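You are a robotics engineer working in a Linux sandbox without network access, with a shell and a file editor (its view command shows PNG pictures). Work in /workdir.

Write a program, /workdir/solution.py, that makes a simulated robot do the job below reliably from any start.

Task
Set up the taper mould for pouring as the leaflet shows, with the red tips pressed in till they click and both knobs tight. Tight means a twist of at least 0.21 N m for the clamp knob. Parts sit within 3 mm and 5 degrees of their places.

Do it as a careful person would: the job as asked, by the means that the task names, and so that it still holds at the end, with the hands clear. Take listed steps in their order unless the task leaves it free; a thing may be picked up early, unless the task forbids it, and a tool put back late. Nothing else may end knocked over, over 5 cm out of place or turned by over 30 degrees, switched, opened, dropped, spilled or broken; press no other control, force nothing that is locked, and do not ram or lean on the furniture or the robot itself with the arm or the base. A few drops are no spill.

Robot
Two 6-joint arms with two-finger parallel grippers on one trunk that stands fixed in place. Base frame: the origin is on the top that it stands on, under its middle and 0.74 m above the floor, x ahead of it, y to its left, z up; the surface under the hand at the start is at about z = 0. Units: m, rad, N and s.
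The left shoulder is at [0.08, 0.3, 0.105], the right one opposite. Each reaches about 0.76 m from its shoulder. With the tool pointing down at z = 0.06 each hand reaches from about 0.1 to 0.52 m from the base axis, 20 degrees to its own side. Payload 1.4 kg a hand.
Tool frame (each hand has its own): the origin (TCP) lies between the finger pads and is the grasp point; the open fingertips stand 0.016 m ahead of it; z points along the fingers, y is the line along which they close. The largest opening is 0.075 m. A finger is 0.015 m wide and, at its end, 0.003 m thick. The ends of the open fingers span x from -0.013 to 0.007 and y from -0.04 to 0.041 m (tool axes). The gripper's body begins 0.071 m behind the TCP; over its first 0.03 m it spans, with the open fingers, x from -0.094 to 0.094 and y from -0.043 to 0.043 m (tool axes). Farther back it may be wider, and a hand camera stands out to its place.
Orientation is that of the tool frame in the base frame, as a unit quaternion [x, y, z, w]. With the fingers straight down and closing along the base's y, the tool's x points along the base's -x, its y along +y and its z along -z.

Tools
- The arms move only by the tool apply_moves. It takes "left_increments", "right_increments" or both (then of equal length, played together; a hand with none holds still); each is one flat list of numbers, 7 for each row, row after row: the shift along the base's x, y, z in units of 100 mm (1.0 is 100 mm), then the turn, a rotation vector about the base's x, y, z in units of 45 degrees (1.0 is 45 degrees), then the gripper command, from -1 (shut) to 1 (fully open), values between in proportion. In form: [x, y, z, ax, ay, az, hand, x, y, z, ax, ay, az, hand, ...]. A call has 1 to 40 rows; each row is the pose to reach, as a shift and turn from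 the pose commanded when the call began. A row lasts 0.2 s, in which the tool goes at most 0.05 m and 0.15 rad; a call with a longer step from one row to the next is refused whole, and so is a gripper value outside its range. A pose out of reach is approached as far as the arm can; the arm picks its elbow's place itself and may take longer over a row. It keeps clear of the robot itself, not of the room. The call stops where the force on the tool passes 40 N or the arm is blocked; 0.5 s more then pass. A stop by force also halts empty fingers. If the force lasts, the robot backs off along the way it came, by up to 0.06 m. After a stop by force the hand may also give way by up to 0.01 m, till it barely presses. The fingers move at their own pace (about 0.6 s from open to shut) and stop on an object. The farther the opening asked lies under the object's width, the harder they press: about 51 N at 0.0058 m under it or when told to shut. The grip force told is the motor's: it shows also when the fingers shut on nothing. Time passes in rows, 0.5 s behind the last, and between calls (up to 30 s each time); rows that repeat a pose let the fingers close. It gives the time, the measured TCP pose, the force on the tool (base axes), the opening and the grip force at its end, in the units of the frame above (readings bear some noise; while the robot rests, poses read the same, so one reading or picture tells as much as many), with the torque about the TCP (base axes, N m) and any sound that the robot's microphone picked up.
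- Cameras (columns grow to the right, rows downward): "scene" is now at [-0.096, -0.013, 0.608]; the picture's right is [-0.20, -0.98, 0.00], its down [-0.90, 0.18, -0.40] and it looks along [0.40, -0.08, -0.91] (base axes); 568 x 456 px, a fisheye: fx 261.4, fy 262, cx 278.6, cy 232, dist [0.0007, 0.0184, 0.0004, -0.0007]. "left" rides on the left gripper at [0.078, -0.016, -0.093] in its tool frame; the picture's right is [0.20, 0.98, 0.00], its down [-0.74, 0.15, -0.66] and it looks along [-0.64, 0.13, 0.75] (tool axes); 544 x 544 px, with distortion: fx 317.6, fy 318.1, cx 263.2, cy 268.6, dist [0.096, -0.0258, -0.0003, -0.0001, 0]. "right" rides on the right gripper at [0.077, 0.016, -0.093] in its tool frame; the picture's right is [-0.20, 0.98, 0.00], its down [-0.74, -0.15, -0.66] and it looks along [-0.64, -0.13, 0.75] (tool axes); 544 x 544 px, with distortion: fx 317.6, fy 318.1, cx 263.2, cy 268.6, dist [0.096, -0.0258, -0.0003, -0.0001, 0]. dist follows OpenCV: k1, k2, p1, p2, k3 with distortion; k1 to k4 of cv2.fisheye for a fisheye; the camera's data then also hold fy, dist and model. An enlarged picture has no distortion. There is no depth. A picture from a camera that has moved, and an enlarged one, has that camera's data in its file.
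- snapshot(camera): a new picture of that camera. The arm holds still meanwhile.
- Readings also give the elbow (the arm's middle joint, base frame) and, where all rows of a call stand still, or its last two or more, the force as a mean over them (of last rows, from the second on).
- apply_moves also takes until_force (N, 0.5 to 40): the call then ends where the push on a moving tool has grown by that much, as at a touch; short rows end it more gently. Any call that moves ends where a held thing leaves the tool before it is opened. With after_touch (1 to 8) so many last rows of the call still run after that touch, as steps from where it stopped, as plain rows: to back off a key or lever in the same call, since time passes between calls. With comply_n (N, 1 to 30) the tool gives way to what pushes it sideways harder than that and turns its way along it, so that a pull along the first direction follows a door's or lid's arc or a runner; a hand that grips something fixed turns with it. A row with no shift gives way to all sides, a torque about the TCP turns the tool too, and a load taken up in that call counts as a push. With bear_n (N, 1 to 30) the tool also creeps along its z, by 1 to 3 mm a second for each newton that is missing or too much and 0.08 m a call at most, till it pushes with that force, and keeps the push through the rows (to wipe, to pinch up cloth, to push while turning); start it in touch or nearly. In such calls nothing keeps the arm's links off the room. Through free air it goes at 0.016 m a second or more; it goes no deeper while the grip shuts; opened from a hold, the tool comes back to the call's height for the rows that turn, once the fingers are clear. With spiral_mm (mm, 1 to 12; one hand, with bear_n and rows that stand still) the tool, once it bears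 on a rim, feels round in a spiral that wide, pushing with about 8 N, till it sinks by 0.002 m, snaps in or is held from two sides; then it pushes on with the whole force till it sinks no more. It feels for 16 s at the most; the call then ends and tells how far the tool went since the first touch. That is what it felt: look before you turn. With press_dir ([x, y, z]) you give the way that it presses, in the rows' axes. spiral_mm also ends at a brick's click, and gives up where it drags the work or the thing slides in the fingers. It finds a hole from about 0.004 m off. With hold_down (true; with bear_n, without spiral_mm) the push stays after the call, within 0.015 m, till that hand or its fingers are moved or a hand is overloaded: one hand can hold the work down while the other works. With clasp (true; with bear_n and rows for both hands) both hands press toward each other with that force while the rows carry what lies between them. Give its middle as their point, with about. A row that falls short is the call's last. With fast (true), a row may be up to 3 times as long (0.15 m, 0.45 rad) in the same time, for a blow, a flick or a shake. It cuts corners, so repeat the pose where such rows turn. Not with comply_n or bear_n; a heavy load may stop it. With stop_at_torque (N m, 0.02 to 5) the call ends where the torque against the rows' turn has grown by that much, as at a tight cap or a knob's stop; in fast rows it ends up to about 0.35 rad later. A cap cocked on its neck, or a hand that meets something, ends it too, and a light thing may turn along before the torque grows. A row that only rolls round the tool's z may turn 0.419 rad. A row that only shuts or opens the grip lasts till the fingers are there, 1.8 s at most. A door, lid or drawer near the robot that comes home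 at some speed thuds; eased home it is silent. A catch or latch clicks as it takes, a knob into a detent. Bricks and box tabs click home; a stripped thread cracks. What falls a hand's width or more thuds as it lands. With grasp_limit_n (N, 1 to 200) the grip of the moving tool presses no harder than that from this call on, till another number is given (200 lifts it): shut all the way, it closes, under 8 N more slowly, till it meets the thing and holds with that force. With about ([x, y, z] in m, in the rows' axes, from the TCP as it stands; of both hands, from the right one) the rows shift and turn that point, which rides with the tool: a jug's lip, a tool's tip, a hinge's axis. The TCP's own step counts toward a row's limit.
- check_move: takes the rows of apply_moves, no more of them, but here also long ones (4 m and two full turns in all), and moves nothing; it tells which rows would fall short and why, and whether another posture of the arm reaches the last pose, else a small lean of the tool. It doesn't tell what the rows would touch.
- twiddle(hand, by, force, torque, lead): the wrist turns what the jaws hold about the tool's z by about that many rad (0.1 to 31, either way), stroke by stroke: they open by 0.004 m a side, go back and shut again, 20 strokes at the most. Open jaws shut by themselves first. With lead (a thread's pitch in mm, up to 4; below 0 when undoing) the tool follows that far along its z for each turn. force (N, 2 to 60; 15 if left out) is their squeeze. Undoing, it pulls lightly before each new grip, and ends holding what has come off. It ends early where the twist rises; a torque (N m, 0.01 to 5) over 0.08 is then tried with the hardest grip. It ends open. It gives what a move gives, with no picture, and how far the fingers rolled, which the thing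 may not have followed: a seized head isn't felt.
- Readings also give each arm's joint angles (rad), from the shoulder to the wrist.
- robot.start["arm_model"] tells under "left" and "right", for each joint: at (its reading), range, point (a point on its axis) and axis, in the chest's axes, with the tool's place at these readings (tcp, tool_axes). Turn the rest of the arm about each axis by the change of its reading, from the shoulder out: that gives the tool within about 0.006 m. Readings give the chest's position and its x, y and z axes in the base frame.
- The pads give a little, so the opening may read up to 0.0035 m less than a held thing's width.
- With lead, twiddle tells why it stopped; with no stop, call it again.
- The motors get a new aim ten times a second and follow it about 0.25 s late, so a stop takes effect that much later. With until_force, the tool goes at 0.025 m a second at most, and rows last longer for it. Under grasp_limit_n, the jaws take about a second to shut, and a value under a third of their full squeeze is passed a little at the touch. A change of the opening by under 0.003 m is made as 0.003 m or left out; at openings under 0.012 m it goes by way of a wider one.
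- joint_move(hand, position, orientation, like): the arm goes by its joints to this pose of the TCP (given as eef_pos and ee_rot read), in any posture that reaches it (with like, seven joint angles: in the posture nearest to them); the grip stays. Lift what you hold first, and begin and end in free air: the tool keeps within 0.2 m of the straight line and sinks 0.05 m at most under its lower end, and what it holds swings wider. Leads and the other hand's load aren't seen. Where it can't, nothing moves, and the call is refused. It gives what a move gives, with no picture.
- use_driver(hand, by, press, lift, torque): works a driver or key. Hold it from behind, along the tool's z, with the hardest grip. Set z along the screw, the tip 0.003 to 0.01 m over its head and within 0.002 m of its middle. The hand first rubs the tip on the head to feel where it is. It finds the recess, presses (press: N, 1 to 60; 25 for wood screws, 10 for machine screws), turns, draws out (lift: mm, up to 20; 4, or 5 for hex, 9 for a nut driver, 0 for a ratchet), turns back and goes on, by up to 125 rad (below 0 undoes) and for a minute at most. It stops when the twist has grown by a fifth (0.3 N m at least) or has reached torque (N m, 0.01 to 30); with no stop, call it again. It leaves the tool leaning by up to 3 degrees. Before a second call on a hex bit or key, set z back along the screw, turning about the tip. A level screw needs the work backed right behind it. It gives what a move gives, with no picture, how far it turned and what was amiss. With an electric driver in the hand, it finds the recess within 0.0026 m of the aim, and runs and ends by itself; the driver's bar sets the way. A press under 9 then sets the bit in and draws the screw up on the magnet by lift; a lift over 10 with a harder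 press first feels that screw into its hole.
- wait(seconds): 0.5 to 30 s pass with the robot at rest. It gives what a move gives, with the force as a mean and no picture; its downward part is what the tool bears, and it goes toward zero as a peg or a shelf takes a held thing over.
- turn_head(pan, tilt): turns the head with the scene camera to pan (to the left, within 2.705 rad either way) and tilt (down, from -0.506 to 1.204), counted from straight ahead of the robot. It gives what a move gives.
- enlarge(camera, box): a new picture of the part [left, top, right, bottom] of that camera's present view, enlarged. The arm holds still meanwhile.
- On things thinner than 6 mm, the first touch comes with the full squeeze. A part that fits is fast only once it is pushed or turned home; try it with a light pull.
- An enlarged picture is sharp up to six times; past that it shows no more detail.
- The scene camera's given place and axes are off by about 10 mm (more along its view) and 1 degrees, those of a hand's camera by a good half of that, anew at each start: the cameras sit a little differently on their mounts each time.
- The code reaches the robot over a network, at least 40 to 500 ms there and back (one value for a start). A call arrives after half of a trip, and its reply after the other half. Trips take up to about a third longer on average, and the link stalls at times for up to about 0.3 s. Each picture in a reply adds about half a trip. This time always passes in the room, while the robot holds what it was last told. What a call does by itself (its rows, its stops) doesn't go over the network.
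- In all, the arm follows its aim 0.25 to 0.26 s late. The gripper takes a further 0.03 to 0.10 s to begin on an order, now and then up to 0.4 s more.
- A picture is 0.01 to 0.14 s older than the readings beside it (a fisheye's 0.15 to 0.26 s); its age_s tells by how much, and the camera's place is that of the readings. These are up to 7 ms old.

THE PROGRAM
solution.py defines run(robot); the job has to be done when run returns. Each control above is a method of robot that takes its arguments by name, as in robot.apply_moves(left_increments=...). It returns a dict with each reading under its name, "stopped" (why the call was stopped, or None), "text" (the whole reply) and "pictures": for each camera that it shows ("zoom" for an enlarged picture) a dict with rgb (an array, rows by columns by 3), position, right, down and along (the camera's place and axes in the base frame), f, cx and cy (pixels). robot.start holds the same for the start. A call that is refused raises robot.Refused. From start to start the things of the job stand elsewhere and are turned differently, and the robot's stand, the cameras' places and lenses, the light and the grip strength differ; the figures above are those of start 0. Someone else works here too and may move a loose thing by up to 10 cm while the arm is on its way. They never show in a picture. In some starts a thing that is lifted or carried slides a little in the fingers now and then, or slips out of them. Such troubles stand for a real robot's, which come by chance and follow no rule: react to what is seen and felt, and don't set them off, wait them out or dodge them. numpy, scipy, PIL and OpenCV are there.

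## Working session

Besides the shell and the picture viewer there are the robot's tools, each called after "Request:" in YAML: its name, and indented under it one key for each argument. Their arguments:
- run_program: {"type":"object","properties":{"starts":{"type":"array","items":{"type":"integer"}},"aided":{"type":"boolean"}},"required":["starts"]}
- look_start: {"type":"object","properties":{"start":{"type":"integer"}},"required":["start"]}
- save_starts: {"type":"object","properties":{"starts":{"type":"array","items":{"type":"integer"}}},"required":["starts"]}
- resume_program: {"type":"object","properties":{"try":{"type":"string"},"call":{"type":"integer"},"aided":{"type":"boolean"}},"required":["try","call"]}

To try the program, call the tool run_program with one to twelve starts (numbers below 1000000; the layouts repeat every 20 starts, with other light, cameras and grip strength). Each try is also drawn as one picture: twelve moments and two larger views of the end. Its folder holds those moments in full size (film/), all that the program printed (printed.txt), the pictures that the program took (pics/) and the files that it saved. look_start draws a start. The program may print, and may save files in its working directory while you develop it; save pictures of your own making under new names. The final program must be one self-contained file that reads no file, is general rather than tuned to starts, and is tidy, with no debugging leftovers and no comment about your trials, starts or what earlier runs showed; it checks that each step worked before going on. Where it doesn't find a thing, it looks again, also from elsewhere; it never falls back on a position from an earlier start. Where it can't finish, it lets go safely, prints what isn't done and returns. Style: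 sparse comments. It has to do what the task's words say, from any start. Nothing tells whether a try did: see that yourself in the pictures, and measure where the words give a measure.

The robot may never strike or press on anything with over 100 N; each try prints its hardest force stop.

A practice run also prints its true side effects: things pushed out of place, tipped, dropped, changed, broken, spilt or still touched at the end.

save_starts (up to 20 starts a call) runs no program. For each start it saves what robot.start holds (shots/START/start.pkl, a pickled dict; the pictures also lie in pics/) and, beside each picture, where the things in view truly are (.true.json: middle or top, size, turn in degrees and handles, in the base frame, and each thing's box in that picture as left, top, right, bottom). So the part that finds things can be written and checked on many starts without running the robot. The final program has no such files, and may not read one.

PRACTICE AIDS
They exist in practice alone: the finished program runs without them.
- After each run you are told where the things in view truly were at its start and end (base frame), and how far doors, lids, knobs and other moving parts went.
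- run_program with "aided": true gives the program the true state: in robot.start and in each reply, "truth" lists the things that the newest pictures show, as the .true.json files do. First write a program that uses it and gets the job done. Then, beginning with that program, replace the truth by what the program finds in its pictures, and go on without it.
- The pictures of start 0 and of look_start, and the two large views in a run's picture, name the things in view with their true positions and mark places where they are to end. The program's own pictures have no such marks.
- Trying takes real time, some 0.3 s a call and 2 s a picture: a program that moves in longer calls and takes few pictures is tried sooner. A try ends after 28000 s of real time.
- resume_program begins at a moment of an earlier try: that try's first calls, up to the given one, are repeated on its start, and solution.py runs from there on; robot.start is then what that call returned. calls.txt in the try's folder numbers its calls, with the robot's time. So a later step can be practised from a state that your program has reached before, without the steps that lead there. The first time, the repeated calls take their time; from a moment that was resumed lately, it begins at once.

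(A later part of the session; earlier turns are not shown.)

```bash
cd /workdir && cat src/5_room.py src/6_find.py
```

```text
# ---------------------------------------------------------------- the room: what is where, and ways through it

CLEAR = 0.025
FLOOR = linalg.block_diag(spread(0.12, 0.08), 1e-4) ** 2
NUDGED = spread(4, 2, 0.1, 0.1)


class Room:
    def __init__(self, robot):
        self.robot, self.rng, self.belief = robot, np.random.default_rng(0), Belief()
        self.arms = [Arm(robot, self.belief, hand) for hand in SIDE]
        self.scene = Camera(self.belief, "scene", robot.start["pictures"]["scene"])
        self.head = camera_pose(robot.start["pictures"]["scene"])
        self.stand, self.walls = robot_shape(), Shape()
        self.shoulders, self.barred = Shape().drum(60, 0, 160, 88, -300).drum(60, 0, 160, 88, 300), {arm: [] for arm in self.arms}
        self.parts = {kind: [Body(self.belief, kind) for _ in range(kind.count)] for kind in KINDS}
        self.base = self.parts[BASE][0]
        for holder, (kind, pitch, lean) in HOLDERS.items():
            for k, body in enumerate(self.parts[kind]):
                body.put(flat((k - 2) * pitch, 0, kind.stand), spread(0.3, 0.1, 0.1, lean), self.parts[holder][0])

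    def bodies(self):
        return [body for group in self.parts.values() for body in group if body.found()]

    def family(self, body):
        return [body] + [kin for child in self.bodies() if child.parent is body for kin in self.family(child)]

    def other(self, arm):
        return self.arms[1 - self.arms.index(arm)]

    # -------- looking

    def turn_head(self, pan, tilt):
        self.robot.turn_head(pan=pan, tilt=tilt)
        head = camera_pose(self.robot.snapshot(camera="scene")["pictures"]["scene"])
        self.scene.T, self.head = head @ inv(self.head) @ self.scene.T, head
        self.scene.loosen(spread(3, 0.4))

    def look(self, camera, points, border=12):
        box = camera.box(np.reshape(points, (-1, 3)), border)
        return View(self.robot.enlarge(camera=camera.name, box=box)["pictures"]["zoom"], camera)

    def behind_arms(self, P, camera):
        eye, hidden = camera.world()[:3, 3], np.zeros(len(P), bool)
        rays, far = unit(P - eye), length(P - eye)
        for arm in self.arms:
            centres = arm.hull() - eye
            radii = RADII + (1 * MM if camera is arm.camera else 4 * MM if arm.calibrated else 12 * MM)
            centres, radii = (a[length(centres) > radii + 0.025] for a in (centres, radii))
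            along = rays @ centres.T
            hidden |= (((centres ** 2).sum(1) - along ** 2 < radii ** 2) & (along > 0) & (along < far[:, None])).any(1)
        return hidden

    def visible(self, view, body, x):
        """The edges of a body and what it carries that the view shows, were the body moved by x."""
        T, camera, family = body.world(), view.camera.world(), self.family(body)
        eye = at(inv(T @ step(x)), camera[:3, 3])
        places, edges = [inv(T) @ kin.world() for kin in family], []
        for kin, place in zip(family, places):
            own = kin.kind.shape.outline(at(inv(place), eye))
            own["point"] = at(place, own["point"])
            own["along"], own["inward"] = own["along"] @ place[:3, :3].T, own["inward"] @ place[:3, :3].T
            for other, its in zip(family, places):
                if other is not kin:
                    own = own[other.kind.shape.distance(at(inv(its), own["point"])) > 1.5 * MM]
            edges.append(own)
        edges = np.concatenate(edges)
        for kin, place in zip(family, places):
            edges = edges[~kin.kind.shape.hides(at(inv(place), edges["point"]), at(inv(place), eye), -0.6 * MM)]
        whole, P = len(edges), at(T @ step(x), edges["point"])
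        seen = view.inside(view.pixel(at(inv(camera), P))) & ~self.behind_arms(P, view.camera)
        for other in self.bodies():
            if other not in family:
                back = inv(other.world())
                seen[seen] = ~other.kind.shape.hides(at(back, P[seen]), at(back, camera[:3, 3]), 0.5 * MM)
        return edges[seen], seen.sum() / max(whole, 1)

    def see(self, view, body, least=0.45, moved=np.zeros((6, 6))):
        """Fits a body to a view and takes that in. False where it isn't there, None where it is hidden.

        The body may have moved by about that much since it was last seen.
        """
        camera, lens = view.camera, np.eye(len(self.belief.P))[view.camera.slots[6]]
        M, H = inv(camera.world()) @ body.world(), np.vstack([body.against(camera), lens])
        loose = linalg.block_diag(moved @ moved.T, 0)
        C = H @ self.belief.P @ H.T + FLOOR + loose
        edges, shown = self.visible(view, body, np.zeros(6))
        if len(edges) < 14 or shown < 0.12:
            return None
        fits = [view.track(M, x, C, edges, (5, 3, 2)) for x in view.guesses(M, C, edges, self.rng)]
        x = max(fits, key=lambda fit: fit[1] - 0.004 * fit[0] @ np.linalg.solve(C, fit[0]))[0]
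        edges, shown = self.visible(view, body, x)
        if len(edges) < 14 or shown < 0.12:
            return None
        x, share, A, z = view.track(M, x, C, edges, (3, 2, 2))
        R = np.eye(7) + A @ FLOOR @ A.T
        surprise = self.belief.surprise(A @ H, z, R + A @ loose @ A.T)
        trace(view, body, M, x, edges, shown, share, surprise, A, z)  # dev
        if share < least or surprise > 45:
            return False
        fitted, zoom = M @ step(x), camera.lens + x[6]

        def measure():
            off = np.r_[unstep(inv(fitted) @ inv(camera.world()) @ body.world()), camera.lens - zoom]
            return A @ np.vstack([body.against(camera), lens]), z - A @ (x + off)

        body.loosen(moved)
        self.belief.update(measure, R)
        return True

    def check(self, camera, body, *moves, view=None):
        """Looks at a body; where it doesn't fit, allows for it to have moved in each of these ways in turn."""
        view = view or self.look(camera, [kin.corners() for kin in self.family(body)])
        seen = self.see(view, body)
        for moved in moves:
            seen = self.see(view, body, 0.55, moved) if seen is False else seen
        return seen

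    def calibrate(self, arm):
        """Looks at the base from several sides, which shows the errors of the arm and its camera."""
        base, arm.opening = self.base, WIDEST
        self.park(self.other(arm))
        height = max(kin.middle()[2] for kin in self.family(base)) - 0.03
        postures = np.vstack([self.viewpoints(arm, at(base.world(), (x, 0, height)), (0.22, 0.28)) for x in (-0.08, 0, 0.08)])
        if not len(postures):
            raise Trouble("the base can't be looked at")
        uv = np.array([arm.camera.pixel(base.corners(), arm.fk(q) @ arm.camera.T) for q in postures])
        framed = -np.maximum(np.abs(uv - arm.camera.c) / arm.camera.c - 0.9, 0).sum((1, 2))
        score, fits = framed - 0.3 * length(postures - arm.posture()), 0
        novelty = np.full(len(postures), np.inf)
        for _ in range(9):
            q = postures[score.argmax()]
            self.travel(arm, q)
            if self.check(self.scene, base, spread(1, 0.5, 0.1, 0.1)) is False:
                raise Trouble("the base has moved")
            seen = self.see(self.look(arm.camera, base.corners()), base)
            fits, novelty = fits + bool(seen), np.minimum(novelty, length(postures - q))
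            score = novelty + 0.15 * framed
            if fits == 6:
                break
        if fits < 4:
            raise Trouble("the base is not seen")
        arm.calibrated = True
        note("calibrated", arm.hand, arm.errors[0] / DEG, arm.camera.T[:3, 3] / MM)  # dev
        state(self, [base])  # dev

    # -------- moving

    def clearance(self, arm, postures, gap, gripped=None):
        """For each posture and each ball of arm and load, how far it keeps from everything beyond its margin."""
        P, size = arm.balls(postures, gap), RADII + MARGINS + (0 if arm.calibrated else 12 * MM)
        links = np.arange(len(RADII) - len(LINKS), len(RADII))
        if arm.held and not gripped:
            T = arm.fk(postures) @ arm.held.T
            P = np.concatenate([P, arm.held.kind.skin @ T[:, :3, :3].transpose(0, 2, 1) + T[:, None, :3, 3]], 1)
            size = np.r_[size, np.zeros(len(arm.held.kind.skin))]
        d = P[..., 2].copy()
        solids = [(pose(), self.stand, links[:3]), (pose(), self.walls, [])]
        solids += [(b.world(), b.kind.shape, FINGERS if b is gripped else []) for b in self.bodies() if b is not arm.held]
        for T, shape, exempt in solids:
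            if shape.solids:
                low, high = shape.bounds()
                near = length(P - at(T, (low + high) / 2)) < length(high - low) / 2 + size + CLEAR
                near[:, exempt] = False
                d[near] = np.minimum(d[near], shape.distance(at(inv(T), P[near])))
        other = self.other(arm).hull()
        for k in [] if gripped else [*range(0, 9, 2), *range(len(HAND), len(RADII))]:
            if length(P[:, 0] - other[k]).min() < 0.35:
                d = np.minimum(d, length(P - other[k]) - RADII[k])
        hand = np.delete(np.arange(len(size)), links)
        for k in links[:8]:
            d[:, hand] = np.minimum(d[:, hand], length(P[:, hand] - P[:, k, None]) - RADII[k])
        return d - size

    def risk(self, arm, postures):
        """How likely the robot is to bar each posture; it keeps its hands well away from its shoulders."""
        P = arm.ideal.balls(postures - arm.errors[0], 0.045)[:, :-len(LINKS)]
        depth = RADII[:-len(LINKS)] - self.shoulders.distance(P.reshape(-1, 3)).reshape(P.shape[:2])
        barred = ((postures < arm.low) | (postures > arm.high)).any(1)
        for q in self.barred[arm]:
            barred |= length(postures - q) < 0.12
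        return np.where(barred, math.inf, ramp(depth.max(1), -0.025, 0.045) ** 1.5)

    def allows(self, arm, postures):
        """Asks the robot about the risky ones, a little nearer to the shoulder, and remembers a no."""
        for q in postures[self.risk(arm, postures) > 0]:
            self.park(self.other(arm))
            T = arm.ideal.fk(q - arm.errors[0])
            rows = arm.rows([shifted(T, 4 * MM * unit(arm.mount[:3, 3] - T[:3, 3]))], 0.047)
            if "no clear posture" in self.robot.check_move(**rows)["text"]:
                note("barred", arm.hand, q, self.risk(arm, q[None]))  # dev
                self.barred[arm].append(q)
                return False
        return True

    def rate(self, arm, routes):
        """For each route of postures: its cost, closely spaced postures, and the rows needed up to each."""
        paths = []
        for route in routes:
            route = np.array(route)
            sweep = length(np.diff(arm.balls(route, 0.0), axis=0)).max(1)
            marks = np.r_[0, np.cumsum(sweep + 0.05 * length(np.diff(route, axis=0)) + 1e-6)]
            s = np.linspace(0, 1, 8 + int(marks[-1] / 0.022))
            s = marks[-1] * (s - 0.1 * np.sin(2 * math.pi * s))
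            paths.append(np.stack([np.interp(s, marks, angles) for angles in route.T], 1))
        room = self.clearance(arm, np.concatenate(paths), max(arm.gap, arm.opening)).min(1)
        rated = []
        for path, c in zip(paths, np.split(room, np.cumsum([len(p) for p in paths]))):
            T = arm.fk(path)
            shift = length(np.diff(T[:, :3, 3], axis=0))
            turn = length(np.diff(T[:, :3, :3], axis=0).reshape(-1, 9)) / math.sqrt(2)
            sweep, tight = np.maximum(shift, 0.15 * turn), np.minimum(c[1:], c[:-1])
            rows = np.max([shift / 0.043, turn / 0.128, sweep / (0.008 + 1.4 * np.maximum(tight, 0))], 0)
            hit = max(min(c[0], c[-1], 2 * MM) - c.min(), 0)
            cost = rows.sum() + 300 * sweep @ (1 - ramp(tight, 0, CLEAR)) ** 2 + 2e4 * hit
            rated.append((cost, hit, path, np.r_[0, np.cumsum(rows)]))
        return rated

    def travel(self, arm, goal):
        """Moves to a posture round whatever is in the way, the slower the closer it comes."""
        start = arm.posture()
        ups = [[arm.raised(q, h) if h else q for h in (0, 0.035, 0.08, 0.16)] for q in (start, goal)]
        routes = [[start, a, (a + b) / 2, b, goal] for a in ups[0] for b in ups[1]]
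        best = None
        for attempt in range(10):
            for route, rating in zip(routes, self.rate(arm, routes)):
                if best is None or rating[0] < best[0][0]:
                    best = rating, route
            (cost, hit, path, rows), route = best
            if hit == 0 and (cost < rows[-1] + 14 or attempt > 2):
                break
            noise = self.rng.normal(size=(20, 3, 6)) * self.rng.choice([0.05, 0.15, 0.4], (20, 1, 1))
            noise[:, 1, 1] -= np.abs(noise[:, 1, 0])
            routes = [[start, *np.clip(route[1:4] + n * [[0.4], [1], [0.4]], arm.low + 0.05, arm.high - 0.05), goal]
                      for n in noise]
        note("travel", arm.hand, "tries", attempt, "cost %.0f rows %.0f hit %.1f" % (cost, rows[-1], hit / MM))  # dev
        if hit > 2 * MM:
            raise Trouble("there is no free way")
        ticks = np.linspace(0, rows[-1], int(rows[-1]) + 2)
        ticks = np.r_[ticks[1:-1], ticks[-1] - 0.3 * ticks[1], ticks[-1]]
        if not arm.follow(np.stack([np.interp(ticks, rows, angles) for angles in path.T], 1)):
            raise Trouble("the arm was stopped")
        if np.abs(arm.posture() - goal).max() > 4 * DEG:
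            arm.settle()
            raise Trouble("the arm was held up")

    def park(self, arm, swing=0.0):
        goal = np.r_[swing, PARK[1:]]
        if np.abs(arm.posture() - goal).max() > 0.1:
            self.travel(arm, goal)

    def free_spots(self, body):
        """Poses on the bare table with room round them, the nearest to the robot's middle first."""
        kind, spots = body.kind, []
        solids = [(b.world(), b.kind.shape) for b in self.bodies() if b is not body] + [(pose(), self.stand), (pose(), self.walls)]
        for x, y, yaw in itertools.product(np.arange(0.12, 0.46, 0.04), np.arange(-0.32, 0.33, 0.04),
                                           np.arange(0, 3.1, math.pi / 6) if kind.long else [0]):
            P = at(flat(x, y, 0, yaw), kind.skin)
            if P[:, 0].min() > 0.04 and all(shape.distance(at(inv(T), P)).min() > 0.022 for T, shape in solids):
                spots.append(flat(x, y, 0, yaw))
        return sorted(spots, key=lambda T: length(T[:2, 3] - [0.25, 0]))

    def viewpoints(self, arm, target, distances):
        """Postures in free air from which the hand's camera looks at a point."""
        postures = []
        for heading, lean, far in itertools.product(np.arange(24) * math.pi / 12, (-0.55, -0.3, 0, 0.25, 0.5), distances):
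            camera = aim((0, 0, 0), heading, lean) @ arm.camera.T
            q = arm.ik(backed(pose(target, camera[:3, :3]), far) @ inv(arm.camera.T), 0.12)
            postures += [] if q is None else [q]
        postures = np.reshape(postures, (-1, 6))
        if not len(postures):
            return postures
        return postures[(self.clearance(arm, postures, WIDEST).min(1) > 0.015) & (self.risk(arm, postures) == 0)]


# ---------------------------------------------------------------- finding things on the table

CELL = 0.003
GRID = np.stack(np.meshgrid(np.arange(-0.15, 0.84, CELL), np.arange(-0.9, 1.05, CELL), indexing="ij"), -1)
CELLS = np.pad(GRID.reshape(-1, 2), ((0, 0), (0, 1)))


def colours(view):
    """How much each pixel looks like each of the colours in the job."""
    r, g, b = np.log(view.soft + 8).transpose(2, 0, 1)
    wood = ramp(r - b, 0.4, 0.55) * ramp(r - g, 0.1, 0.18) * ramp(r - g, 0.62, 0.52) * ramp(g - b, 1.1, 0.95)
    light = g - (np.percentile(g[wood > 0.5], 60) if wood.mean() > 0.03 else np.median(g))
    grey = ramp(r - b, 0.6, 0.4)
    return {"wood": wood * ramp(light, -0.9, -0.6),
            "red": ramp(r - g, 0.75, 1.1),
            "teal": ramp(g - r, 0.0, 0.15) * ramp(b - r, -0.1, 0.05) * ramp(light, 0.3, 0.0),
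            "gold": np.maximum(ramp(g - b, 0.9, 1.25) * ramp(r - g, 0.65, 0.5), ramp(g - b, 0.35, 0.5) * ramp(r - g, 0.12, 0.06)),
            "brown": ramp(r - g, 0.25, 0.42) * ramp(r - g, 1.0, 0.8) * ramp(light, -0.35, -0.7),
            "black": grey * ramp(light, -0.25, -0.55),
            "pale": grey * ramp(light, -0.6, -0.2),
            "white": grey * ramp(light, 0.1, 0.4)}


# The patch by which a kind is spotted: colour, height over its foot, half length and half width (mm).
PATCHES = {BASE: ("teal", 10, 170, 40), TIP: ("red", 14, 14, 14), BRACE: ("brown", 7, 165, 22),
           TUBE: ("black", 100, 8, 8), TROUGH: ("pale", 14, 165, 26), KNOB: ("black", 19, 15, 15),
           BRIDGE: ("gold", 10, 114, 8), PIN: ("white", 146, 7, 7)}


class Survey:
    """Views of the table, laid out as maps from above."""

    def __init__(self, room, views):
        self.room, self.views = room, []
        for view in views:
            T, coarse = view.camera.world(), np.mgrid[0:view.size[1]:6, 0:view.size[0]:6][::-1].transpose(1, 2, 0)
            rays = np.c_[(coarse.reshape(-1, 2) - view.c) / view.f, np.ones(coarse.size // 2)]
            hidden = room.behind_arms(at(T, unit(rays)), view.camera).reshape(coarse.shape[:2])
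            free = cv2.resize(1 - hidden.astype(np.float32), tuple(int(n) for n in view.size))
            self.views.append((view, colours(view), free))

    def map(self, colour, height):
        total, weight = np.zeros(GRID.shape[:2], np.float32), 1e-3
        for view, maps, free in self.views:
            uv = view.pixel(at(inv(view.camera.world()), CELLS + height * UP).reshape(*GRID.shape[:2], 3))
            seen = view.inside(uv) * view.sample(uv, free)
            total, weight = total + seen * view.sample(uv, cv2.blur(maps[colour], (3, 3))), weight + seen
        return total / weight

    def spots(self, kind, foot, offsets=(0.0,), count=4):
        """The likeliest places (x, y, yaw) of a part with its foot at that height, or of a row of them."""
        colour, height, long, wide = PATCHES[kind]
        image = self.map(colour, foot + height * MM)
        n = int((long + 30 + np.abs(offsets).max() / MM) * MM / CELL)
        x, y = np.mgrid[-n:n + 1, -n:n + 1] * CELL / MM
        scores, period = [], 2 * math.pi if abs(sum(offsets)) > MM else math.pi
        yaws = np.arange(0, period, 3 * DEG) if kind.long or np.any(offsets) else [0.0]
        for yaw in yaws:
            u, v = x * math.cos(yaw) + y * math.sin(yaw), y * math.cos(yaw) - x * math.sin(yaw)
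            d = np.min([np.maximum(abs(u - o / MM) - long, abs(v) - wide) if kind.long else np.hypot(u - o / MM, v) - wide
                        for o in offsets], 0)
            inner, band = ramp(d, 2, -1), (d > 7) & (d < 19)
            scores.append(cv2.filter2D(image, -1, inner / inner.sum() - band / band.sum()))
        best, which, found = np.max(scores, 0), np.argmax(scores, 0), []
        best[self.room.walls.distance(CELLS).reshape(best.shape) < 0.012] = 0
        for _ in range(count):
            cell = np.unravel_index(best.argmax(), best.shape)
            if best[cell] > 0.2:
                found.append((*GRID[cell], yaws[which[cell]]))
                note("spot", kind.name, GRID[cell].round(3), round(yaws[which[cell]] / DEG), round(best[cell], 2)) if OPT.get("spots") else 0  # dev
            P = at(inv(flat(*GRID[cell], 0, yaws[which[cell]])), CELLS)[:, :2]
            best[(length(P / [0.03 + 0.7 * long * MM, 0.036]) < 1).reshape(best.shape)] = 0
        return found

    def add_walls(self):
        """The walls that bound the table, and the top beside it with what lies there."""
        wood = cv2.morphologyEx((self.map("wood", 0) > 0.5).astype(np.uint8), cv2.MORPH_OPEN, np.ones((9, 9))) > 0
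        wood &= GRID[..., 0] > 0.05
        if not wood.any():
            raise Trouble("the table is not seen")
        (_, right), (back, left) = np.percentile(GRID[wood], (0.1, 99.9), axis=0) / MM
        self.room.walls = Shape().box(back, 1500, -1500, 1500, 0, 1500).box(-500, 1500, max(left, 395), 1500, 0, 1500)
        self.room.walls.box(170, back, -1500, right - 20, 0, 70).box(-500, back, -1500, right, -10, 0)
        note("walls", back, left, right)  # dev

    def add_leaflet(self):
        """Whatever large and pale stands on the table, leaning back."""
        room, eye = self.room, self.room.scene.world()[:3, 3]
        pale = (self.map("pale", 0).ravel() > 0.5) & (room.walls.distance(CELLS) > 0.02) & (CELLS[:, 0] > 0.25)
        for body in room.bodies():
            back = inv(body.world())
            pale[pale] = ~body.kind.shape.hides(at(back, CELLS[pale]), at(back, eye), 5 * MM)
        pale = cv2.erode(pale.reshape(GRID.shape[:2]).astype(np.uint8), np.ones((3, 3)))
        count, labels, stats, _ = cv2.connectedComponentsWithStats(pale)
        for k in range(1, count):
            if stats[k, cv2.CC_STAT_AREA] > 0.015 / CELL ** 2:
                P = GRID[labels == k] / MM
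                front = np.percentile(P[:, 0], 2)
                foot = P[P[:, 0] < front + 30, 1]
                for z in range(0, 280, 40):
                    room.walls.box(front - 8 + 0.45 * z, front + 220, foot.min() - 10, foot.max() + 10, z, z + 40)
                note("leaflet", front, foot.min(), foot.max())  # dev


class Finder:
    def __init__(self, room):
        self.room, self.first = room, None

    def map_fixtures(self):
        """Lays out walls, leaflet and the brace's rest by what is now known of the head's camera."""
        self.first.add_walls()
        self.first.add_leaflet()
        brace, rest = self.room.parts[BRACE][0], self.room.parts[REST][0]
        if brace.known:
            rest.put(shifted(brace.T, -BRACE.stand * UP), spread(0, 0))

    def scan(self):
        square = np.array([(-1, -1, 0), (-1, 1, 0), (1, -1, 0), (1, 1, 0)]) * 0.21
        centres = itertools.product((0.1, 0.43), (-0.52, -0.16, 0.2, 0.6), (0,))
        return Survey(self.room, [self.room.look(self.room.scene, square + c, 0) for c in centres])

    def taken(self, body):
        """Whether it would lie inside something else."""
        middle = body.middle()[None]
        others = [other for other in self.room.bodies() if other not in self.room.family(body)]
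        return self.room.stand.distance(middle)[0] < 0.012 or any(
            other.kind.shape.distance(at(inv(other.world()), middle))[0] < 4 * MM for other in others if other.kind is not REST)

    def try_spot(self, body, T, camera):
        """Looks closely at a spot, and keeps the body there if it fits."""
        room, kind, was = self.room, body.kind, (body.T, body.parent)
        body.put(T, spread(14, 2.5 if kind.long else 14 if kind.period else 0.1, 0.1, 0.1))
        if not self.taken(body):
            view = room.look(camera, [kin.corners() for kin in room.family(body)])
            if room.see(view, body, 0.4 if kind is BLOCK else 0.55) and not self.taken(body):
                return True
        body.known, (body.T, body.parent) = False, was
        return False

    def places(self, survey, body):
        """Where a missing body may be, by the colour of its uppermost parts."""
        kind = body.kind
        load = [b for group in self.room.parts.values() for b in group if b.parent is body and b.known]
        tops = [b for b in load if b.kind.long]
        if kind in HOLDERS:
            spots = survey.spots(load[0].kind, load[0].kind.stand, [b.T[0, 3] for b in load]) if load else []
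        elif tops:
            top = max(tops, key=lambda b: b.T[2, 3])
            spots = survey.spots(top.kind, kind.stand + top.T[2, 3])
        else:
            spots = survey.spots(kind, kind.stand, count=9 + kind.count)
        if kind is BASE:
            spots = [(x, y, yaw_of(body.T) + wrap(yaw - yaw_of(body.T), math.pi)) for x, y, yaw in spots]
        return [flat(x, y, kind.stand, yaw) for x, y, yaw in spots]

    def missing(self, kinds=(BASE, BLOCK, RACK) + ORDER):
        return [body for kind in kinds for body in self.room.parts[kind] if not body.known]

    def find(self, survey, camera):
        for kind in (BASE, BLOCK, RACK, TROUGH, BRACE, BRIDGE, TIP, KNOB, TUBE, PIN):
            for body in self.missing([kind]):
                if body.T[:2, 3].any() or body.parent:
                    body.known = True
                    body.known = body.found() and not self.taken(body) and bool(self.room.check(camera, body, NUDGED))
            missing = self.missing([kind])
            for T in self.places(survey, missing[0]) if missing else []:
                if missing and self.try_spot(missing[0], T, camera):
                    missing.pop(0)

    def peer(self, target):
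        """Searches round a point with the nearer hand's camera."""
        room = self.room
        arm = room.arms[int(target[1] < 0)]
        room.park(room.other(arm))
        if room.base.known and not arm.calibrated:
            room.calibrate(arm)
        postures = room.viewpoints(arm, target, (0.25, 0.32))
        if len(postures) and not arm.held:
            steep = (arm.fk(postures) @ arm.camera.T)[:, 2, 2]
            room.travel(arm, postures[(steep + 0.1 * length(postures - arm.posture())).argmin()])
            picture = room.robot.enlarge(camera=arm.hand, box=[0, 0, *map(int, arm.camera.size)])["pictures"]["zoom"]
            self.find(Survey(room, [View(picture, arm.camera)]), arm.camera)

    def search(self, kinds):
        """Looks for whatever is missing till those kinds are found: from above, then with the hands' cameras."""
        room = self.room
        for swing in (0.0, 0.7, -0.7):
            if not self.missing(kinds):
                return
            for arm in room.arms:
                room.park(arm, swing)
            survey = self.scan()
            if not self.first:
                survey.add_walls()
            self.find(survey, room.scene)
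            if not self.first:
                self.first = survey
                self.map_fixtures()
        for x, y in ((0.1, 0.47), (0.1, -0.47), (0.42, 0.1), (0.2, 0.1), (0.2, -0.1), (0.42, -0.1), (0.35, 0.4), (0.35, -0.4)):
            if self.missing(kinds):
                self.peer(np.array([x, y, 0]))

    def review(self):
        """Forgets what is no longer where it was."""
        room = self.room
        for body in room.bodies():
            if body.parent is None and room.check(room.scene, body, NUDGED) is False:
                body.known = False
```

```bash
cd /workdir && cat dev/hooks.py dev/build.py dev/views.py; ls dev; ls runs | tail -20; ls runs/033_start45 | head -30
```

```text
# ================================================================ dev hooks
import os, pickle, time, sys
np.set_printoptions(precision=2, suppress=True, linewidth=200)
OPT = {}
DEV = dict(rec=None, log=None, k=0, dir='.')


def note(*a):
    if DEV['log'] is None:
        DEV['log'] = open(DEV['dir'] + '/notes.txt', 'w')
    r = DEV['rec']
    print(f'[{r.n} {r.t:.0f}s]' if r else '', *a, file=DEV['log'], flush=True)


def trace(view, body, M, x, edges, shown, share, surprise, A, z):
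    DEV['k'] += 1
    arm = view.camera.parent
    with open(DEV['dir'] + '/fits.pkl', 'ab') as f:
        pickle.dump(dict(k=DEV['k'], n=DEV['rec'].n, cam=view.camera.name, kind=body.kind.name, slot=int(body.slots[0]), M=M, x=x, A=A, z=z, lens=view.camera.lens, share=share, shown=shown, world=body.world(), camT=view.camera.T,
                         q=arm and arm.q, way=arm and arm.way, sent=arm and arm.sent, held=bool(arm and arm.held), truth=DEV['rec'].truth), f)
    note(f'  see#{DEV["k"]} {view.camera.name} {body.kind.name} n={len(edges)} shown={shown:.2f} share={share:.2f} chi={surprise:.0f}',
         (x[:3] / MM).round(1), (x[3:6] / DEG).round(1))
    if share > 0.4:
        uv, normal, J, scale = view.project(M, x, edges)
        d, s = view.nearest_edges(uv, normal, edges['cue'], max(3, round(np.median(scale) * 1.2 * MM)))
        with open(DEV['dir'] + '/res.pkl', 'ab') as f:
            pickle.dump((DEV['k'], view.camera.name, body.kind.name, edges, (d / scale / MM).astype('f4'), s.astype('f4'), scale.astype('f4')), f)
    if OPT.get('draw', True):
        im = view.rgb[..., ::-1].copy()
        for X, c in ((np.zeros(7), (255, 0, 255)), (x, (0, 255, 0))):
            for p in view.project(M, X, edges)[0]:
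                if np.abs(p).max() < 2000:
                    cv2.circle(im, tuple(np.rint(p * 8).astype(int).tolist()), 7, c, -1, cv2.LINE_AA, 3)
        cv2.imwrite(f'{DEV["dir"]}/see{DEV["k"]:04d}.jpg', im, [cv2.IMWRITE_JPEG_QUALITY, 80])


NAMES = dict(base='mould base', tip='mould tip', brace='tube brace', tube='mould tube', trough='pouring trough',
             knob='clamp knob', bridge='wick bridge', pin='wick pin')


def state(room, only=None):
    truth = DEV['rec'].truth
    for b in room.bodies():
        if only is not None and b not in only:
            continue
        m = b.middle()
        c = [t for t in truth if t['name'] == NAMES.get(b.kind.name)]
        t = min(c, key=lambda t: length(t['centre'] - m)) if c else None
        sd = np.sqrt(np.diag(b.against(None) @ room.belief.P @ b.against(None).T))
        note('   ', b.kind.name, (m / MM).round(1), 'yaw %.1f tilt %.1f' % (yaw_of(b.world()) / DEG, tilt_of(b.world()) / DEG), 'sd', (sd[:3] / MM).round(1),
             *(('true', (np.array(t['centre']) / MM).round(), t['yaw'], t['tilt']) if t and length(t['centre'] - m) < 0.05 else ()))


class Rec:
    def __init__(s, robot):
        s.r, s.Refused, s.start, s.n, s.t, s.truth = robot, robot.Refused, robot.start, 0, 0.0, []
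        s.f = None if type(robot).__name__ == 'Replay' else open('log.pkl', 'wb')
        DEV['rec'] = s
        s.put('start', {}, robot.start)

    def put(s, name, kw, r):
        s.t = r.get('time', s.t)
        t = r.get('truth')
        if t:
            s.truth = t['things'] if isinstance(t, dict) else t
        if s.f:
            d = dict(r, pictures={c: dict(p, rgb=None) for c, p in r.get('pictures', {}).items()})
            pickle.dump(dict(n=s.n, name=name, kw=kw, r=d, tag=''), s.f)
            s.f.flush()

    def __getattr__(s, name):
        if name.startswith('__'):
        f = getattr(s.r, name)

        def g(**kw):
            r = f(**kw)
            s.n += 1
            if s.n > OPT.get('cap', 2500):
                raise SystemError('call cap')
            s.put(name, kw, r)
            return r
        return g


def sounds(r):
    return [l for l in r['text'].splitlines() if not l.startswith(('left', 'right', 'time', 'chest', 'head'))] or ''


def true_of(body):
    m = body.middle()
    c = [t for t in DEV['rec'].truth if t['name'] == NAMES.get(body.kind.name) and length(t['centre'] - m) < 0.02]
    return ('true', c[0]['centre'], c[0]['foot_top_z'], c[0]['tilt']) if c else ()


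def _ids():
    g = globals()
    return {k: v for k, v in g.items() if isinstance(v, Kind) or k in ('Job', 'Room', 'Finder', 'Belief', 'Arm', 'Camera', 'Body', 'Shape', 'Frame', 'View', 'Survey', 'Way', 'Thread', 'Linkage')}


def checkpoint(job, kind, extra=None):
    job.extra = extra
    ids = {id(v): k for k, v in _ids().items()}
    ids[id(job.robot)] = 'robot'

    class P(pickle.Pickler):
        def persistent_id(s, o):
            return ids.get(id(o))
    ids[id(job.finder.first)] = 'first'
    for a in job.room.arms:
        a.reply = dict(a.reply, pictures={})
    with open(f'{DEV["dir"]}/cp{DEV["rec"].n:04d}.pkl', 'wb') as f:
        P(f).dump(job)
    if OPT.get('until') == kind.name:
        raise Trouble('until ' + kind.name)


def halt():
    DEV['troubles'] = DEV.get('troubles', 0) + 1
    if DEV['troubles'] >= OPT.get('troubles', 99):
        raise Trouble('too many troubles')


def load_checkpoint(path, robot):
    ids = dict(_ids(), robot=robot, first=True)

    class U(pickle.Unpickler):
        def persistent_load(s, k):
            return ids[k]
    return U(open(path, 'rb')).load()


def resume(robot):
    if 'cp' not in OPT:
        return False
    job = load_checkpoint(OPT['cp'], robot)
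    robot.n = int(OPT['cp'][-8:-4])
    try:
        (OPT.get('then') or Job.assemble)(job)
    except Trouble as trouble:
        print("Not done:", trouble)
    return True


"""build.py [dev]: concatenate src into solution.py; without dev, lines marked '# dev' are dropped"""
import sys,glob
def text(dev):
    t=''.join(open(f).read() for f in sorted(glob.glob('/workdir/src/[0-9]_*.py')))
    if not dev: return ''.join(l for l in t.splitlines(True) if not l.rstrip().endswith('# dev'))
    return t+open('/workdir/dev/hooks.py').read()
if __name__=='__main__':
    dev=len(sys.argv)>1
    t=text(dev)+''.join('\n'+a for a in sys.argv[2:])+('\n' if dev else '')
    compile(t,'solution.py','exec'); open('/workdir/solution.py','w').write(t); print(len(t.splitlines()),'lines')
import sys,pickle,glob,os,cv2,numpy as np,json
def stream(p):
    f=open(p,'rb')
    while True:
        try: yield pickle.load(f)
        except EOFError: return
def pictures(run):
    """call number -> (file, meta)"""
    files=sorted(glob.glob(f'/workdir/runs/{run}/pics/*_zoom.png'),key=lambda p:int(os.path.basename(p).split('_')[0]))
    calls=[e for e in stream(f'/workdir/runs/{run}/log.pkl') if e['name']=='enlarge']
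    return {e['n']:(p,e['r']['pictures']['zoom']) for e,p in zip(calls,files)}
class Cam:
    def __init__(s,lens): s.lens=lens
def views(run,kind,S,cams=('left','right','scene')):
    pics=pictures(run)
    for e in stream(f'/workdir/runs/{run}/fits.pkl'):
        if e['kind']==kind and e['cam'] in cams and e['n'] in pics:
            p,meta=pics[e['n']]
            v=S.View(dict(meta,rgb=cv2.imread(p)[...,::-1]),Cam(e['lens']))
            yield e,v
__pycache__
_sol.py
a7.py
base005.pkl
build.py
calls.py
carve.py
ed.py
fake.py
hooks.py
hull-1.npy
hull1.npy
layouts.pkl
m_base.py
m_base2.py
m_fing.py
m_k.py
m_k2.py
m_k3.py
m_kin.py
m_kin2.py
m_kin3.py
m_knob.py
m_knob2.py
m_parts.py
m_ramp.py
m_self.py
m_self2.py
meas.py
mk_layouts.py
rec.py
replay.py
res.py
simple.py
slides.py
t1.py
t_20.py
t_30.py
t_balls.py
t_balls2.py
t_c.py
t_c2.py
t_f.py
t_f2.py
t_f3.py
t_f4.py
t_find.py
t_k.py
t_p.py
t_p2.py
tr.py
views.py
x.py
032_start20
032_start28
032_start30
032_start31
032_start32
032_start34
032_start38
032_start39
033_start40
033_start41
033_start42
033_start43
033_start45
033_start46
033_start47
033_start49
033_start50
033_start51
033_start52
033_start58
calls.txt
cp0066.pkl
cp0089.pkl
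cp0123.pkl
cp0148.pkl
cp0176.pkl
cp0205.pkl
cp0377.pkl
cp0408.pkl
cp0443.pkl
cp0474.pkl
cp0518.pkl
cp0553.pkl
cp0591.pkl
cp0616.pkl
cp0675.pkl
cp0885.pkl
cp0912.pkl
cp0943.pkl
cp0951.pkl
cp0968.pkl
cp0985.pkl
cp1002.pkl
cp1019.pkl
film
film.png
fits.pkl
log.pkl
notes.txt
pics
```

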